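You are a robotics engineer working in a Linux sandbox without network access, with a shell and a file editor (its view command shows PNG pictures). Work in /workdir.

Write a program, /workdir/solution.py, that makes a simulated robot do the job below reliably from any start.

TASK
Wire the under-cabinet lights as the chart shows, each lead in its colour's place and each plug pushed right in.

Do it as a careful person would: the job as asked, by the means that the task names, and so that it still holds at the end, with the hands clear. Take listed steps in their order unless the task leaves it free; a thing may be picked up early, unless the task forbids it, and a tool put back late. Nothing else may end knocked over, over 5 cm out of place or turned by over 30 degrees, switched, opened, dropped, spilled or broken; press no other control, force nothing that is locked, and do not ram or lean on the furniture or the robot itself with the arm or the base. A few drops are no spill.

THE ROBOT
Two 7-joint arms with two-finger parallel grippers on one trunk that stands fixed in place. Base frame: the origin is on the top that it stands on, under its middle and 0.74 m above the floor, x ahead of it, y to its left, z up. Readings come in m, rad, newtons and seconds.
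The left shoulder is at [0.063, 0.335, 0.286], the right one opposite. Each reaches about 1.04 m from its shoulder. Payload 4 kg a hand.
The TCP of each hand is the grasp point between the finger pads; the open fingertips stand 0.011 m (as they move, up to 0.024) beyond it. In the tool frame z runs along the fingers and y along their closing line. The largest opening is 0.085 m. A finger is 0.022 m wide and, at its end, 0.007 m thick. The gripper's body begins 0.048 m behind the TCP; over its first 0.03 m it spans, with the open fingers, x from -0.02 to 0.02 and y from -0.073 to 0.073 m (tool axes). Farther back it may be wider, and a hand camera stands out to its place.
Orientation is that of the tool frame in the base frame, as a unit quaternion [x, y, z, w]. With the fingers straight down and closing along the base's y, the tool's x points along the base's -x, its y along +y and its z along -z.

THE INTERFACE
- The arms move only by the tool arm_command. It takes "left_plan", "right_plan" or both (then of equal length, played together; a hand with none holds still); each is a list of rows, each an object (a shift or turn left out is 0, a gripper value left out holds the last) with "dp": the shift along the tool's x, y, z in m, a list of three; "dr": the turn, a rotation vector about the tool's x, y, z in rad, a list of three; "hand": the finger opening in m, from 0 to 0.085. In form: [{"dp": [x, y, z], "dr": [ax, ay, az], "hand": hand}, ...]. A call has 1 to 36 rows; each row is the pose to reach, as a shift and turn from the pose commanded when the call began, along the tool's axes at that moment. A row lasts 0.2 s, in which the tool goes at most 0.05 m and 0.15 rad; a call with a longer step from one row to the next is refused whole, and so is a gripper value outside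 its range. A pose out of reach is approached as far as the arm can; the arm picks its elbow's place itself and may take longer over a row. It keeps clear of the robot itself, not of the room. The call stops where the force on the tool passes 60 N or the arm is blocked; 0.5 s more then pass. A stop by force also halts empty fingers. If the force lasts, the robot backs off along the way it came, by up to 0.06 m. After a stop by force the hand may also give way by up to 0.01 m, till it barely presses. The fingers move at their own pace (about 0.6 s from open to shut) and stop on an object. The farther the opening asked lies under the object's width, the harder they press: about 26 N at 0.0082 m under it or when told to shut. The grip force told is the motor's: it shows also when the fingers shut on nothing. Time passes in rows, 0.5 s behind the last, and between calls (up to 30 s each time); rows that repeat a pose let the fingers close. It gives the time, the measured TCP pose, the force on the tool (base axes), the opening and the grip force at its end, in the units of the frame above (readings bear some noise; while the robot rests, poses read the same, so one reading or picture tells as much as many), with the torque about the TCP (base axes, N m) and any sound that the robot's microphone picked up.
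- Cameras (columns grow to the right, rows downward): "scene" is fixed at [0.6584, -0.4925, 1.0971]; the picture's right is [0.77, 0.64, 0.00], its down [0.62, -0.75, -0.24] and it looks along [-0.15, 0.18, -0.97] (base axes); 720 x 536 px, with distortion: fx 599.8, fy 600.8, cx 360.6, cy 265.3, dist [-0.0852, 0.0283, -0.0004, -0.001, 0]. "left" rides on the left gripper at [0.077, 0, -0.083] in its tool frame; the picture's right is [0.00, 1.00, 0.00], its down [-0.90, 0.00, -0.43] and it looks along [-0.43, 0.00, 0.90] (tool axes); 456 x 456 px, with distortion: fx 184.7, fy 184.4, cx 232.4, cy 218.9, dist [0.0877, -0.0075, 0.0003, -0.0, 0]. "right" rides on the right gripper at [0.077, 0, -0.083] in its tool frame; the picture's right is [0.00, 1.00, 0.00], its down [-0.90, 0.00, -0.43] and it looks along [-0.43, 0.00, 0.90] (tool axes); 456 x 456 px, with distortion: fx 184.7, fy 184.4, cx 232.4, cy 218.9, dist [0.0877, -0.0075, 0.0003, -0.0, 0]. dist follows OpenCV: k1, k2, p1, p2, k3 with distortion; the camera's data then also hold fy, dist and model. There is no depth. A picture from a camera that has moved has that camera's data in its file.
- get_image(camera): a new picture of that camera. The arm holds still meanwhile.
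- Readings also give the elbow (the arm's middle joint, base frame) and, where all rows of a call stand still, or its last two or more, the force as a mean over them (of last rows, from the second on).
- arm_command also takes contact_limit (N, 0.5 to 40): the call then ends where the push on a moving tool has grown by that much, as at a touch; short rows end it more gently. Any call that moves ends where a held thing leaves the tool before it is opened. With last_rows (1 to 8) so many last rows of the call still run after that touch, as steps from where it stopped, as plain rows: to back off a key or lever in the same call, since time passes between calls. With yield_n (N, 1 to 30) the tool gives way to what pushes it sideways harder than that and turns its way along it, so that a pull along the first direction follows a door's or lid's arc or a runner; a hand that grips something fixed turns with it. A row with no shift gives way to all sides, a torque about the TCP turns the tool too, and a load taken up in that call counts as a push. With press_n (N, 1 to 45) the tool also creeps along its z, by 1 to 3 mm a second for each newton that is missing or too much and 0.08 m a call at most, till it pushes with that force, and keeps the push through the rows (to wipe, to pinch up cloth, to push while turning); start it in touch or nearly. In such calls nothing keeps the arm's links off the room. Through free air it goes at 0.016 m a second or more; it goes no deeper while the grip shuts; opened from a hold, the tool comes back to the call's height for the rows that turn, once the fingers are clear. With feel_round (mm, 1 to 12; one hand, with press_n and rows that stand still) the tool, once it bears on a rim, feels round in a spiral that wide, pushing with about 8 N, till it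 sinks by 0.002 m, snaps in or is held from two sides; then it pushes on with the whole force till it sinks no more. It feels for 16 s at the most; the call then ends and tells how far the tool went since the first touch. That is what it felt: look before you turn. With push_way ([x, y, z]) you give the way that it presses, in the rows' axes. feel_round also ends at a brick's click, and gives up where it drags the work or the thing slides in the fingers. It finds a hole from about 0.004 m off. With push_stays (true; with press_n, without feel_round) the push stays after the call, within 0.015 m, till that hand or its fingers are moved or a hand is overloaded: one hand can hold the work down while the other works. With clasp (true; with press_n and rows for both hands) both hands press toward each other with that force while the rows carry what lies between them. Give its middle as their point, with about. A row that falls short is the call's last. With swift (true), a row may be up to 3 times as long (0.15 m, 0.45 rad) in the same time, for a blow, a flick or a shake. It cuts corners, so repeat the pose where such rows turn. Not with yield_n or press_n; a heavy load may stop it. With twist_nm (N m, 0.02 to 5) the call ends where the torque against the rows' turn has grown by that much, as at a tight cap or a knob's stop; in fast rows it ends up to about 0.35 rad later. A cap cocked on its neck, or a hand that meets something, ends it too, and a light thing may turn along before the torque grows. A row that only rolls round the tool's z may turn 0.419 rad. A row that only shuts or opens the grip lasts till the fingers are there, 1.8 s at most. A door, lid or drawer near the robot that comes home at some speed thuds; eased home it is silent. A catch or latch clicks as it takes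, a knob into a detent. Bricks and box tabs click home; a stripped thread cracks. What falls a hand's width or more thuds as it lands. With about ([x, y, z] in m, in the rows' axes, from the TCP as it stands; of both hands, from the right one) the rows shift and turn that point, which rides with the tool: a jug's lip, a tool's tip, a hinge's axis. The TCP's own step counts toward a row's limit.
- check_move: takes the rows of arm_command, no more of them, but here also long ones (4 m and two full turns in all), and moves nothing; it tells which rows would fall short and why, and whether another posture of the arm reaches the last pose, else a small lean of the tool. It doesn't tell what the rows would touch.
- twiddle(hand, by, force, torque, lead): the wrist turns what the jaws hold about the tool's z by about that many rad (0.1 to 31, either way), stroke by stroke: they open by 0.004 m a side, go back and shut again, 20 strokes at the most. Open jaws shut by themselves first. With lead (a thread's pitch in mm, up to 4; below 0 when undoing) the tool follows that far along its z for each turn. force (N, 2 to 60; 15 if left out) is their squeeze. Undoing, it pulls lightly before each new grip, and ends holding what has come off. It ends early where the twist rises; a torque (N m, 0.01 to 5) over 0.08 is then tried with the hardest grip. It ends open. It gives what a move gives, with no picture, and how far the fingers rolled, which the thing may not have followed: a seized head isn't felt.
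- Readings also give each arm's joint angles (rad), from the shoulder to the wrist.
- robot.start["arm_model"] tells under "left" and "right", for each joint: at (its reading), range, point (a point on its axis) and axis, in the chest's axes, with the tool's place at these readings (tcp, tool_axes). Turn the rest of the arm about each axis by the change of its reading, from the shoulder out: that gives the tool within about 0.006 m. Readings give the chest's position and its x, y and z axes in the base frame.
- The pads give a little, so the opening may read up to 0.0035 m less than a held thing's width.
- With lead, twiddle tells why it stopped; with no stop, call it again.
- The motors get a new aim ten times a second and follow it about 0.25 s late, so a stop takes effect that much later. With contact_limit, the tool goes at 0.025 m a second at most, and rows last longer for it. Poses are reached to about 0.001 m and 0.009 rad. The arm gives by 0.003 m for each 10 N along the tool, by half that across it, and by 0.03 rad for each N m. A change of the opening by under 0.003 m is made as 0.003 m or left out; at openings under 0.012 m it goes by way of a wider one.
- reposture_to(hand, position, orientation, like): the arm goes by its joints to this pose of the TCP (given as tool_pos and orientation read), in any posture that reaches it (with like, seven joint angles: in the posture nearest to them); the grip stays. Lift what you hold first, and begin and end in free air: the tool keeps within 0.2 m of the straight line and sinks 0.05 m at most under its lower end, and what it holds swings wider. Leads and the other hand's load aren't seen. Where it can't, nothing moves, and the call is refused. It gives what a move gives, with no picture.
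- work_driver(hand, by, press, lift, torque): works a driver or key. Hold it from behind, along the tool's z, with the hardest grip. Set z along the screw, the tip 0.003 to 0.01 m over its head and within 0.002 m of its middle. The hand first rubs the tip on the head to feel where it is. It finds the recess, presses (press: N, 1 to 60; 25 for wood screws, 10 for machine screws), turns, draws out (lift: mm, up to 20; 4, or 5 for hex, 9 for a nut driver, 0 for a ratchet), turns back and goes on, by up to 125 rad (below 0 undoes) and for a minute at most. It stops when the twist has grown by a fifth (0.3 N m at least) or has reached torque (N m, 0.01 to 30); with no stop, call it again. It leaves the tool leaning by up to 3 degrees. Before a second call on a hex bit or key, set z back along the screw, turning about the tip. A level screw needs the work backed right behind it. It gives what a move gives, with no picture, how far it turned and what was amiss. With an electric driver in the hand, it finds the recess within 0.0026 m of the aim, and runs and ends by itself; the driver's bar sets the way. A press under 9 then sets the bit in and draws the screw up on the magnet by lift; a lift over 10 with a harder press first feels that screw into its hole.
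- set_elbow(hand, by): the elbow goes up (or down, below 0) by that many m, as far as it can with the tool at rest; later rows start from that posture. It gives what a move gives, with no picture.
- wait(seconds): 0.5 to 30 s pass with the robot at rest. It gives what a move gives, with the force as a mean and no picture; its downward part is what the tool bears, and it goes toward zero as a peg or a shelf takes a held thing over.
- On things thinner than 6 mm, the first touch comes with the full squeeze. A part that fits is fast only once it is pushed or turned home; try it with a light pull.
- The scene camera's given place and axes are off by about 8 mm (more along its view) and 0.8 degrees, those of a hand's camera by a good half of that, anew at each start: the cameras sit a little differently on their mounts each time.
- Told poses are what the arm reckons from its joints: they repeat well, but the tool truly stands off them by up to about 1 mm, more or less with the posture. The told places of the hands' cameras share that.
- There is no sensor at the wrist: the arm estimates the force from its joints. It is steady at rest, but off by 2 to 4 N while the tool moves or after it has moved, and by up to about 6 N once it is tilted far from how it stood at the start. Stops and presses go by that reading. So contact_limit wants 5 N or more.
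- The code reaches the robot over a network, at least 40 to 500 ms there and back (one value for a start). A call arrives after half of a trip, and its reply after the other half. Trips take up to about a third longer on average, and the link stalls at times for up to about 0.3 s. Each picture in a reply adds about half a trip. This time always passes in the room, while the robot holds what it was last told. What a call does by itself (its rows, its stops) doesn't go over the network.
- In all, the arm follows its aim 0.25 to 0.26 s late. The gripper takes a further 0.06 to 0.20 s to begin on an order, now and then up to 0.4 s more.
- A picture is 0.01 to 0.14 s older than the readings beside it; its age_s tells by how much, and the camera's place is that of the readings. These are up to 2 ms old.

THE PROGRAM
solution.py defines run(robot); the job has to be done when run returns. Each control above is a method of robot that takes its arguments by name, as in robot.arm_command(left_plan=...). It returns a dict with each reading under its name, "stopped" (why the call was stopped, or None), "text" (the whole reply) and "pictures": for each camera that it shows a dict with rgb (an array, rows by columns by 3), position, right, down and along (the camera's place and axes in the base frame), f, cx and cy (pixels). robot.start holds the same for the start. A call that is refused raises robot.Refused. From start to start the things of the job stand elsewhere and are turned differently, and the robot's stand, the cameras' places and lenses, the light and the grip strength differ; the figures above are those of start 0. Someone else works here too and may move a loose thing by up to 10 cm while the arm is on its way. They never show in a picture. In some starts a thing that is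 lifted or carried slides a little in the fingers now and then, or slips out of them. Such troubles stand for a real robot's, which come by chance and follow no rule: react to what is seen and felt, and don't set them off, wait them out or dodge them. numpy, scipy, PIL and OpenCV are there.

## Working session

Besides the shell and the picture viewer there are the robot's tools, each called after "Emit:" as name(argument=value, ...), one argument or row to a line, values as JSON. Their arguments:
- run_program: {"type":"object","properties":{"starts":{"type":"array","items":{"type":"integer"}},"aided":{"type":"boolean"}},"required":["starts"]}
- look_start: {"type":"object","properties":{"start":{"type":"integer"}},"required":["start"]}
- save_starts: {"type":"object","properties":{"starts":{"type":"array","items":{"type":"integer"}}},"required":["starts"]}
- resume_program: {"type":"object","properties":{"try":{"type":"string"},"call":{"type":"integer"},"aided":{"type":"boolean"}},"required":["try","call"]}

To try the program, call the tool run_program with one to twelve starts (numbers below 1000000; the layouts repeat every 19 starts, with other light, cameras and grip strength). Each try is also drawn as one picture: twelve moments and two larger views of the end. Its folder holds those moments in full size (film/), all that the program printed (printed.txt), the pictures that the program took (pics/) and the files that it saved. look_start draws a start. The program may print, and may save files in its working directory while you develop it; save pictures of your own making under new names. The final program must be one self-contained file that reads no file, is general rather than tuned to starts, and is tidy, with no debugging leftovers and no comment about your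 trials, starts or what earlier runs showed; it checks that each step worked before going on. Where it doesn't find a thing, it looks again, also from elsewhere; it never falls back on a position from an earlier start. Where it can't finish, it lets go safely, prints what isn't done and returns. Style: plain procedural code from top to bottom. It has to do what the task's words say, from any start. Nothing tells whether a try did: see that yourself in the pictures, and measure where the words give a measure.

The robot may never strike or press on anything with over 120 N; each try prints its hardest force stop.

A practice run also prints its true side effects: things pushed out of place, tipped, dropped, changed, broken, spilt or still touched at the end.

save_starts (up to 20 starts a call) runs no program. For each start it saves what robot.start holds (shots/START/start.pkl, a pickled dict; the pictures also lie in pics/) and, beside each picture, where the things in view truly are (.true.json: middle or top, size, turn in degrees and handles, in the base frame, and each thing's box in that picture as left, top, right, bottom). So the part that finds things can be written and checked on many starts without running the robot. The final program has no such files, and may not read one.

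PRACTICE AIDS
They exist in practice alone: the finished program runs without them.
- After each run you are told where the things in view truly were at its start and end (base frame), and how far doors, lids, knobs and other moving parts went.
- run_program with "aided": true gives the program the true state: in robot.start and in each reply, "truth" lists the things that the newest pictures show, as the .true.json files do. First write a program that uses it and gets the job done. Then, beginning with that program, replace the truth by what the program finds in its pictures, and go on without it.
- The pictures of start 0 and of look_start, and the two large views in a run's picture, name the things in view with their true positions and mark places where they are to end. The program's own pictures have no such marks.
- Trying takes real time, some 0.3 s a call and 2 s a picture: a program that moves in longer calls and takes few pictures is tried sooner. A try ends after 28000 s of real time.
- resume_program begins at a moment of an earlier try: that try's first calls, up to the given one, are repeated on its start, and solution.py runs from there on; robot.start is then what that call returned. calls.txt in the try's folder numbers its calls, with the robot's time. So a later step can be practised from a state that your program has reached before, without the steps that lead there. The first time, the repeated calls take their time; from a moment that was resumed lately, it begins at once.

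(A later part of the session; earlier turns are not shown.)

```bash
cd /workdir && for s in 1 3 8 17; do echo == $s; sed -n '/^CLOSE/,$p' runs/012_start$s/log.txt | grep -v survey | cut -c1-330; done
```

```text
== 1
CLOSE 2 0.91 [525.8, -263.5] 0 [-1.2, -0.4] err [] flip/pitch/roll [180.0, 5.0, 0.0]
  #30 t=48 run [510.2, -263.2, 50.8] F [-1.4, -0.9, -0.1] o 0.0241 0.2 q3 0.026
  #31 t=50 run [509.9, -263.2, 30.4] F [-1.3, 0.0, -0.7] o 0.0241 0.0 q3 0.024
  #32 t=52 run [509.9, -263.2, 30.5] F [-1.4, 0.0, -0.8] o 0.0136 38.6 q3 0.024
  #33 t=53 run [510.3, -263.1, 81.8] F [-0.8, -1.9, -1.9] o 0.0136 38.4 q3 0.028
  #34 t=56 push_in [385.4, -298.9, 81.6] F [-0.8, 0.8, -1.5] o 0.0136 39.1 q3 -0.541
  #35 t=58 push_in [385.5, -277.1, 53.8] F [-1.2, -0.8, -1.3] o 0.0136 39.1 q3 -0.459
  #36 t=63 push_in [386.7, -261.2, 56.2] F [-0.5, -1.6, 0.0] o 0.0133 38.9 q3 -0.265 the right tool went since the first touch: [0.0005, 0.0115, 0.0017] heard: snap stopped in row 8 (right hand): it sank and bears again, or is held from two sides; the commanded pose is now the measured one
PUSH dimmer OUT True [386.2, -236.1, 31.0]
  #38 t=64 run [386.7, -261.3, 56.1] F [-1.2, 2.4, -0.5] o 0.0133 38.4 q3 -0.269
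  #39 t=65 run [386.7, -261.7, 55.9] F [-0.9, 7.4, -1.0] o 0.0133 39.0 q3 -0.272
  #40 t=66 run [386.7, -273.3, 56.2] F [-0.8, 0.0, -0.5] o 0.0133 39.4 q3 -0.262 heard: pop
  #41 t=67 run [386.8, -270.8, 56.1] F [-0.6, -0.4, -0.6] o 0.0133 39.0 q3 -0.255
  #42 t=68 run [386.6, -273.2, 56.2] F [-0.9, 0.0, -0.4] o 0.0133 38.4 q3 -0.255
  #43 t=69 run [386.9, -275.6, 56.0] F [-1.1, 0.1, -1.1] o 0.0133 38.8 q3 -0.255
  #44 t=70 run [386.6, -278.9, 56.7] F [-1.2, 0.8, -1.3] o 0.0133 38.7 q3 -0.255
  #45 t=71 run [386.6, -281.4, 56.0] F [-0.7, 0.9, -1.1] o 0.0133 38.5 q3 -0.255
  #47 t=72 push_in [386.2, -298.9, 80.7] F [-0.6, -0.3, -0.8] o 0.0133 38.5 q3 -0.513
  #48 t=74 push_in [386.1, -277.3, 53.1] F [-1.5, 0.4, -2.2] o 0.0133 38.1 q3 -0.435
  #49 t=79 push_in [385.9, -265.1, 53.7] F [-0.6, -1.9, -0.2] o 0.0129 38.9 q3 -0.223 the right tool went since the first touch: [0.0002, 0.0089, 0.0006] stopped in row 8 (right hand): it sank and bears again, or is held from two sides; the commanded pose is now the measured one
PUSH dimmer OUT False [386.2, -236.1, 31.0]
  #50 t=80 let_go [385.9, -265.2, 53.7] F [-0.5, -1.3, -0.8] o 0.0245 0.1 q3 -0.223
  #51 t=82 let_go [384.7, -262.4, 109.7] F [-1.7, 0.7, -1.7] o 0.0245 0.1 q3 -0.325
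LEADS 3 black 1 None 3(0.92,0.89) 5.9s
  #60 t=99 run [358.9, -322.6, 121.8] F [-0.8, -0.5, -0.9] o 0.0163 0.0 q3 0.023
  #61 t=102 run [261.9, -305.6, 99.7] F [-1.5, 0.1, -0.8] o 0.0163 0.1 q3 -0.635 right hand out of reach, approached as far as the arm can: row 5 (row 5: joint 4 at its end (1 is at the shoulder); short by 0.006
  #63 t=104 run [264.3, -305.3, 85.6] F [-1.3, -0.8, 0.4] o 0.0163 0.1 q3 -1.51 right hand out of reach, approached as far as the arm can: row 9 (row 9: joint 4 at its end (1 is at the shoulder); short by 0.004
  #64 t=106 run [265.4, -305.5, 85.6] F [-2.3, -0.5, -0.5] o 0.0163 0.0 q3 -1.51
  #65 t=107 run [264.5, -305.7, 85.7] F [-2.2, -0.9, -0.8] o 0.0 28.9 q3 -1.51
  #67 t=108 run [265.6, -305.5, 86.6] F [-2.4, -1.0, -1.1] o 0.0 29.2 q3 -1.513 right hand out of reach, approached as far as the arm can: row 1 (row 1: joint 4 at its end (1 is at the shoulder); short by 0.006
  #69 t=110 run [258.8, -305.0, 94.5] F [-1.8, -0.7, -1.5] o 0.0 29.1 q3 -1.511 right hand out of reach, approached as far as the arm can: row 2 (row 2: joint 4 at its end (1 is at the shoulder); short by 0.009
  #72 t=111 run [258.2, -306.0, 94.6] F [-1.4, -0.6, -1.8] o 0.0 29.2 q3 -1.511 right hand out of reach, approached as far as the arm can: row 1 (row 1: joint 4 at its end (1 is at the shoulder); short by 0.008
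  #73 t=112 let_go [258.2, -306.0, 94.6] F [-1.4, -0.7, -1.9] o 0.0241 0.0 q3 -1.511
  #74 t=113 let_go [258.4, -306.3, 124.7] F [-1.1, -0.6, -2.3] o 0.0241 0.1 q3 -1.656
  #78 t=120 raise_elbow [531.8, -408.6, 178.5] F [-0.9, -0.8, -2.1] o 0.0241 0.0 q3 -1.096
STEPS +x
== 3
CLOSE 2 0.94 [532.2, -282.8] 20 [0.0, -0.4] err [] flip/pitch/roll [180.0, 5.0, 0.0]
  #30 t=53 run [520.2, -287.8, 49.4] F [1.4, 0.8, -0.1] o 0.0244 0.1 q3 -0.024
  #31 t=54 run [520.1, -288.2, 29.3] F [1.4, 0.7, 1.1] o 0.0244 0.1 q3 -0.024
  #32 t=56 run [520.3, -288.2, 29.2] F [1.4, 0.4, -0.1] o 0.0141 27.7 q3 -0.026
  #33 t=57 run [520.1, -287.6, 80.4] F [1.0, 0.3, -1.6] o 0.0141 27.7 q3 -0.028
  #34 t=60 push_in [438.4, -299.6, 80.6] F [2.1, 0.3, -1.2] o 0.0141 27.7 q3 -0.45
  #35 t=62 push_in [437.2, -277.6, 53.0] F [2.2, -1.2, -1.1] o 0.0141 28.3 q3 -0.403
  #36 t=69 push_in [437.1, -246.6, 52.7] F [0.5, -0.2, 0.0] o 0.0141 27.8 q3 -0.251 the right tool went since the first touch: [0.0002, 0.0221, -0.0002] heard: snap stopped in row 8 (right hand): it sank and bears again, or is held from two sides; the commanded pose is now the measured one
PUSH dimmer OUT True [437.5, -236.1, 31.0]
  #38 t=70 run [437.1, -246.9, 52.6] F [0.6, 6.0, -0.8] o 0.0141 28.1 q3 -0.257
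  #39 t=71 run [437.2, -248.8, 52.7] F [0.4, 7.9, -0.7] o 0.0141 27.7 q3 -0.257
  #40 t=72 run [437.0, -250.7, 52.7] F [-0.4, 8.7, -1.1] o 0.0141 27.6 q3 -0.257
  #41 t=73 run [436.5, -257.5, 52.7] F [0.5, 1.6, -0.6] o 0.0141 27.7 q3 -0.25 heard: pop
  #42 t=75 run [436.6, -260.4, 52.7] F [0.9, 1.8, -0.8] o 0.0141 27.5 q3 -0.25
  #43 t=76 run [436.9, -262.9, 52.8] F [0.7, 2.5, -0.4] o 0.0141 27.7 q3 -0.251
  #44 t=77 run [436.7, -265.6, 52.5] F [0.3, 2.2, -0.7] o 0.0141 27.8 q3 -0.25
  #45 t=78 run [436.9, -267.8, 52.8] F [0.3, 2.4, -0.3] o 0.0141 27.7 q3 -0.251
  #47 t=80 push_in [437.5, -300.7, 80.8] F [1.5, 2.2, -1.2] o 0.0141 27.5 q3 -0.443
  #48 t=81 push_in [437.2, -279.0, 53.4] F [1.4, -0.5, -0.8] o 0.0141 27.5 q3 -0.393
  #49 t=88 push_in [436.8, -245.8, 52.5] F [-0.4, -2.5, 0.5] o 0.0141 27.6 q3 -0.232 the right tool went since the first touch: [-0.0002, 0.0136, -0.0011] heard: snap stopped in row 8 (right hand): it sank and bears again, or is held from two sides; the commanded pose is now the measured one
PUSH dimmer OUT True [437.5, -236.1, 31.0]
  #50 t=89 let_go [436.9, -245.8, 52.5] F [0.3, -1.8, 0.1] o 0.0235 0.0 q3 -0.232
  #51 t=91 let_go [436.8, -242.9, 110.1] F [1.1, 0.3, -2.0] o 0.0235 0.0 q3 -0.295
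LEADS 3 black 1 None 8(0.88,0.83) 4.2s
  #60 t=110 run [494.5, -383.3, 127.9] F [0.9, 0.3, 0.7] o 0.0156 0.0 q3 0.387
  #61 t=117 run [284.7, -369.1, 44.6] F [1.2, -0.7, 0.4] o 0.0156 0.0 q3 -0.332 right hand out of reach, approached as far as the arm can: row 15 (row 15: joint 4, 7 at its end (1 is at the shoulder); short by 
  #63 t=119 run [286.1, -370.4, 36.5] F [0.3, 0.1, 0.4] o 0.0156 0.0 q3 -0.264 right hand out of reach, approached as far as the arm can: row 6 (row 6: joint 4, 7 at its end (1 is at the shoulder); short by 0.
  #64 t=120 run [288.6, -370.3, 37.8] F [0.0, 0.3, -0.7] o 0.0156 0.0 q3 -0.271
  #65 t=121 run [288.5, -370.3, 37.7] F [0.0, 0.3, -0.7] o 0.0 22.6 q3 -0.271
  #67 t=123 run [288.5, -370.3, 37.7] F [-0.1, -0.1, -0.7] o 0.0 22.8 q3 -0.271 right hand out of reach, approached as far as the arm can: row 1 (row 1: joint 4, 7 at its end (1 is at the shoulder); short by 0.
  #69 t=124 run [283.8, -374.8, 44.6] F [1.7, 0.7, -1.8] o 0.0 22.3 q3 -0.321 right hand out of reach, approached as far as the arm can: row 2 (row 2: joint 4, 7 at its end (1 is at the shoulder); short by 0.
  #72 t=126 run [280.5, -383.5, 44.4] F [1.0, 1.7, -0.7] o 0.0 22.1 q3 -0.358 right hand out of reach, approached as far as the arm can: row 2 (row 2: joint 4, 7 at its end (1 is at the shoulder); short by 0.
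  #73 t=127 let_go [280.6, -383.5, 44.4] F [1.0, 1.7, -0.8] o 0.024 0.0 q3 -0.356
  #74 t=129 let_go [280.6, -383.9, 110.3] F [1.4, -0.2, -1.5] o 0.024 0.1 q3 -0.665
  #79 t=142 raise_elbow [583.2, -407.5, 176.3] F [0.2, -0.1, -1.6] o 0.024 0.0 q3 -0.405
STEPS ++
== 8
CLOSE 2 0.93 [428.5, -230.7] 36 [-0.2, -0.6] err [] flip/pitch/roll [180.0, 5.0, 0.0]
  #30 t=56 run [416.9, -238.6, 48.1] F [-1.2, -0.8, 0.6] o 0.0241 0.0 q3 -0.122
  #31 t=58 run [417.0, -239.4, 28.4] F [-1.0, -0.5, 1.9] o 0.0241 0.1 q3 -0.103
  #32 t=60 run [417.0, -239.3, 28.4] F [-1.0, -0.5, 1.7] o 0.0139 28.9 q3 -0.103
  #33 t=62 run [416.4, -238.9, 80.0] F [-0.3, -1.9, -1.2] o 0.0139 28.4 q3 -0.145
  #34 t=64 push_in [385.8, -248.9, 79.8] F [0.3, -1.1, 0.9] o 0.0139 28.7 q3 -0.503
  #35 t=66 push_in [385.0, -226.7, 52.7] F [0.0, -1.1, -0.2] o 0.0139 28.6 q3 -0.424
  #36 t=76 push_in [385.6, -194.2, 60.9] F [-0.8, -1.9, -0.7] o 0.0 19.1 q3 -0.258 the right tool went since the first touch: [-0.0003, 0.0262, 0.008] stopped in row 8 (right hand): it sank and bears again, or is held from two sides; the commanded pose is now the measured one
PUSH dimmer OUT False [386.2, -185.1, 31.0]
  #38 t=78 run [385.6, -196.1, 61.2] F [-0.2, 0.0, -0.1] o 0.0 21.8 q3 -0.258 stopped in row 2 (right hand): the held thing left the tool; the commanded pose is now the measured one
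  #39 t=79 run [385.0, -198.9, 61.4] F [-0.4, 0.0, 0.5] o 0.0 22.4 q3 -0.258
  #40 t=80 run [385.1, -202.0, 61.2] F [-1.1, -0.5, 0.3] o 0.0 21.9 q3 -0.258
  #41 t=81 run [385.1, -204.3, 61.1] F [-0.8, -0.3, 0.5] o 0.0 21.9 q3 -0.257
  #42 t=83 run [385.3, -207.3, 60.8] F [-1.2, -0.2, 0.8] o 0.0 22.1 q3 -0.257
  #43 t=84 run [384.7, -209.2, 60.8] F [0.0, -0.6, 0.6] o 0.0 22.3 q3 -0.257
  #44 t=85 run [385.8, -211.8, 60.6] F [-0.9, 0.9, 0.4] o 0.0 22.1 q3 -0.257
  #45 t=87 run [385.6, -214.3, 61.0] F [-1.1, 0.4, -0.3] o 0.0 22.2 q3 -0.255
  #47 t=88 push_in [385.6, -248.9, 80.1] F [-0.3, 0.4, -0.5] o 0.0 21.9 q3 -0.471
  #48 t=90 push_in [385.8, -229.0, 53.2] F [-0.2, -7.3, 0.6] o 0.0 19.0 q3 -0.396
PUSH dimmer OUT False [386.2, -185.1, 31.0]
  #49 t=92 let_go [385.7, -229.0, 53.2] F [-0.3, -2.6, 0.1] o 0.0241 0.0 q3 -0.396
  #50 t=94 let_go [386.1, -231.6, 110.7] F [-1.4, -1.2, 0.2] o 0.0241 0.0 q3 -0.518
  #54 t=100 raise_elbow [531.5, -357.3, 176.7] F [-2.2, -0.7, -0.6] o 0.0241 0.0 q3 -0.309 right hand out of reach, approached as far as the arm can: row 1
LEADS 3 black 1 None 6(0.90,0.86) 4.2s
  #60 t=114 run [366.5, -284.8, 126.1] F [-0.1, -1.1, 0.5] o 0.0159 0.0 q3 0.024
  #61 t=116 run [256.8, -267.8, 118.7] F [-0.2, 0.3, 0.4] o 0.0159 0.0 q3 -0.237 right hand out of reach, approached as far as the arm can: row 5 (row 5: joint 4 at its end (1 is at the shoulder); short by 0.009
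  #63 t=120 run [251.8, -265.9, 108.4] F [-1.2, -0.5, 0.8] o 0.0159 0.1 q3 -1.52 right hand out of reach, approached as far as the arm can: row 8 (row 8: joint 4 at its end (1 is at the shoulder); short by 0.004
  #64 t=121 run [250.9, -266.0, 108.2] F [-1.6, -0.5, -0.3] o 0.0159 0.0 q3 -1.48
  #65 t=122 run [251.1, -265.9, 108.2] F [-1.5, -0.5, -0.3] o 0.0 23.4 q3 -1.48
  #67 t=125 run [239.7, -265.4, 110.0] F [0.6, -1.3, -0.5] o 0.0 23.3 q3 -1.518 right hand out of reach, approached as far as the arm can: row 4 (row 4: joint 4 at its end (1 is at the shoulder); short by 0.006
  #69 t=127 run [211.7, -265.8, 148.8] F [-0.2, -0.4, 0.2] o 0.0 23.7 q3 -1.845
  #72 t=130 run [212.4, -271.7, 142.4] F [-1.5, -1.0, 1.3] o 0.0 22.8 q3 -1.71 right hand out of reach, approached as far as the arm can: row 2 (row 2: joint 4 at its end (1 is at the shoulder); short by 0.01 
  #73 t=131 let_go [212.5, -271.7, 142.4] F [-1.5, -0.9, 1.3] o 0.0241 0.0 q3 -1.71
  #74 t=133 let_go [213.8, -271.4, 172.9] F [-1.0, 0.2, -1.1] o 0.0241 0.1 q3 -1.96
  #78 t=141 raise_elbow [532.3, -357.5, 177.7] F [-0.7, -1.1, -1.0] o 0.0241 0.0 q3 -0.998
STEPS xx
== 17
CLOSE 2 0.92 [477.8, -221.2] -3 [-0.5, -0.5] err [] flip/pitch/roll [180.0, 5.0, 0.0]
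  #30 t=51 run [463.5, -220.7, 49.1] F [-0.4, 1.0, 1.0] o 0.0245 0.0 q3 0.096
  #31 t=52 run [464.3, -220.6, 29.3] F [-0.3, 1.4, 0.8] o 0.0245 0.1 q3 0.089
  #32 t=54 run [464.0, -220.7, 29.2] F [-0.3, 1.3, 1.0] o 0.0137 30.0 q3 0.089
  #33 t=55 run [463.7, -220.2, 80.4] F [0.0, 1.2, -2.7] o 0.0137 29.7 q3 0.108
  #34 t=58 push_in [437.9, -247.7, 79.8] F [1.6, 1.5, -0.9] o 0.014 30.2 q3 -0.452
  #35 t=60 push_in [437.4, -226.7, 52.9] F [0.2, -0.3, -1.0] o 0.014 29.5 q3 -0.403
  #36 t=66 push_in [437.5, -194.5, 62.2] F [0.4, 0.2, -0.1] o 0.0 19.7 q3 -0.278 the right tool went since the first touch: [0.0006, 0.0245, 0.0093] heard: snap stopped in row 8 (right hand): it sank and bears again, or is held from two sides; the commanded pose is now the measured one
PUSH dimmer OUT True [437.8, -185.2, 31.0]
  #38 t=68 run [437.5, -197.2, 62.4] F [0.7, 1.8, -0.4] o 0.0 20.9 q3 -0.278 stopped in row 2 (right hand): the held thing left the tool; the commanded pose is now the measured one
  #39 t=69 run [437.7, -199.4, 62.1] F [0.5, 2.6, -0.1] o 0.0 21.4 q3 -0.278
  #40 t=70 run [437.7, -202.3, 62.2] F [0.5, 3.1, 0.1] o 0.0 21.2 q3 -0.278
  #41 t=71 run [437.5, -204.1, 62.1] F [0.2, 3.4, 0.1] o 0.0 21.5 q3 -0.278
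  #42 t=72 run [437.6, -207.4, 61.8] F [0.5, 3.2, -0.4] o 0.0 21.3 q3 -0.278
  #43 t=73 run [437.6, -209.1, 61.9] F [0.5, 3.1, -0.6] o 0.0 21.6 q3 -0.278
  #44 t=74 run [437.3, -212.1, 61.6] F [0.4, 2.9, -0.9] o 0.0 21.6 q3 -0.276
  #45 t=75 run [437.5, -214.3, 61.6] F [0.2, 3.0, -1.1] o 0.0 21.3 q3 -0.276
  #47 t=77 push_in [438.4, -248.9, 80.3] F [0.3, 2.5, -1.7] o 0.0 21.4 q3 -0.438
  #48 t=79 push_in [437.3, -234.3, 53.1] F [0.9, -13.4, 0.0] o 0.0 20.3 q3 -0.379
PUSH dimmer OUT False [437.8, -185.2, 31.0]
  #49 t=80 let_go [437.3, -234.5, 53.2] F [0.9, 0.1, -1.0] o 0.0239 0.1 q3 -0.379
  #50 t=82 let_go [437.4, -229.8, 110.3] F [0.6, 0.7, -3.1] o 0.0239 0.1 q3 -0.471
  #54 t=88 raise_elbow [583.4, -358.7, 177.4] F [0.8, 1.7, -1.0] o 0.0239 0.1 q3 -0.246 right hand out of reach, approached as far as the arm can: row 1
LEADS 3 black 1 None 9(0.88,0.84) 3.8s
  #60 t=102 run [397.8, -294.9, 121.8] F [0.9, 1.5, -0.1] o 0.016 0.1 q3 0.045
  #61 t=109 run [277.8, -278.2, 44.3] F [0.1, 0.1, 0.1] o 0.016 0.0 q3 -1.499 right hand out of reach, approached as far as the arm can: row 9 (row 9: joint 4 at its end (1 is at the shoulder); short by 0.01 
  #63 t=111 run [279.3, -279.2, 31.6] F [0.2, 0.2, 1.1] o 0.016 0.0 q3 -1.496 right hand out of reach, approached as far as the arm can: row 8 (row 8: joint 4 at its end (1 is at the shoulder); short by 0.003
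  #64 t=112 run [279.4, -279.3, 31.7] F [0.2, 0.4, 0.9] o 0.016 0.0 q3 -1.496
  #65 t=113 run [279.7, -278.8, 31.7] F [0.6, 0.4, 0.2] o 0.0 23.5 q3 -1.494
  #67 t=115 run [277.7, -280.6, 33.6] F [1.1, 0.4, -0.9] o 0.0 24.0 q3 -1.503 right hand out of reach, approached as far as the arm can: row 2 (row 2: joint 4 at its end (1 is at the shoulder); short by 0.007
  #69 t=116 run [276.4, -280.5, 36.9] F [0.0, 0.4, -0.8] o 0.0 24.0 q3 -1.501 right hand out of reach, approached as far as the arm can: row 1 (row 1: joint 4 at its end (1 is at the shoulder); short by 0.005
  #72 t=118 run [275.3, -282.4, 36.4] F [0.4, 1.1, -0.2] o 0.0 23.9 q3 -1.501 right hand out of reach, approached as far as the arm can: row 1 (row 1: joint 4 at its end (1 is at the shoulder); short by 0.008
  #73 t=119 let_go [275.3, -282.4, 36.4] F [0.4, 0.8, -0.4] o 0.0239 0.1 q3 -1.501
  #74 t=121 let_go [275.8, -281.8, 110.3] F [0.3, 0.4, -1.1] o 0.0239 0.1 q3 -1.751
  #78 t=128 raise_elbow [583.6, -357.4, 176.6] F [0.4, -0.4, -0.8] o 0.0239 0.0 q3 -0.969
STEPS +x
```

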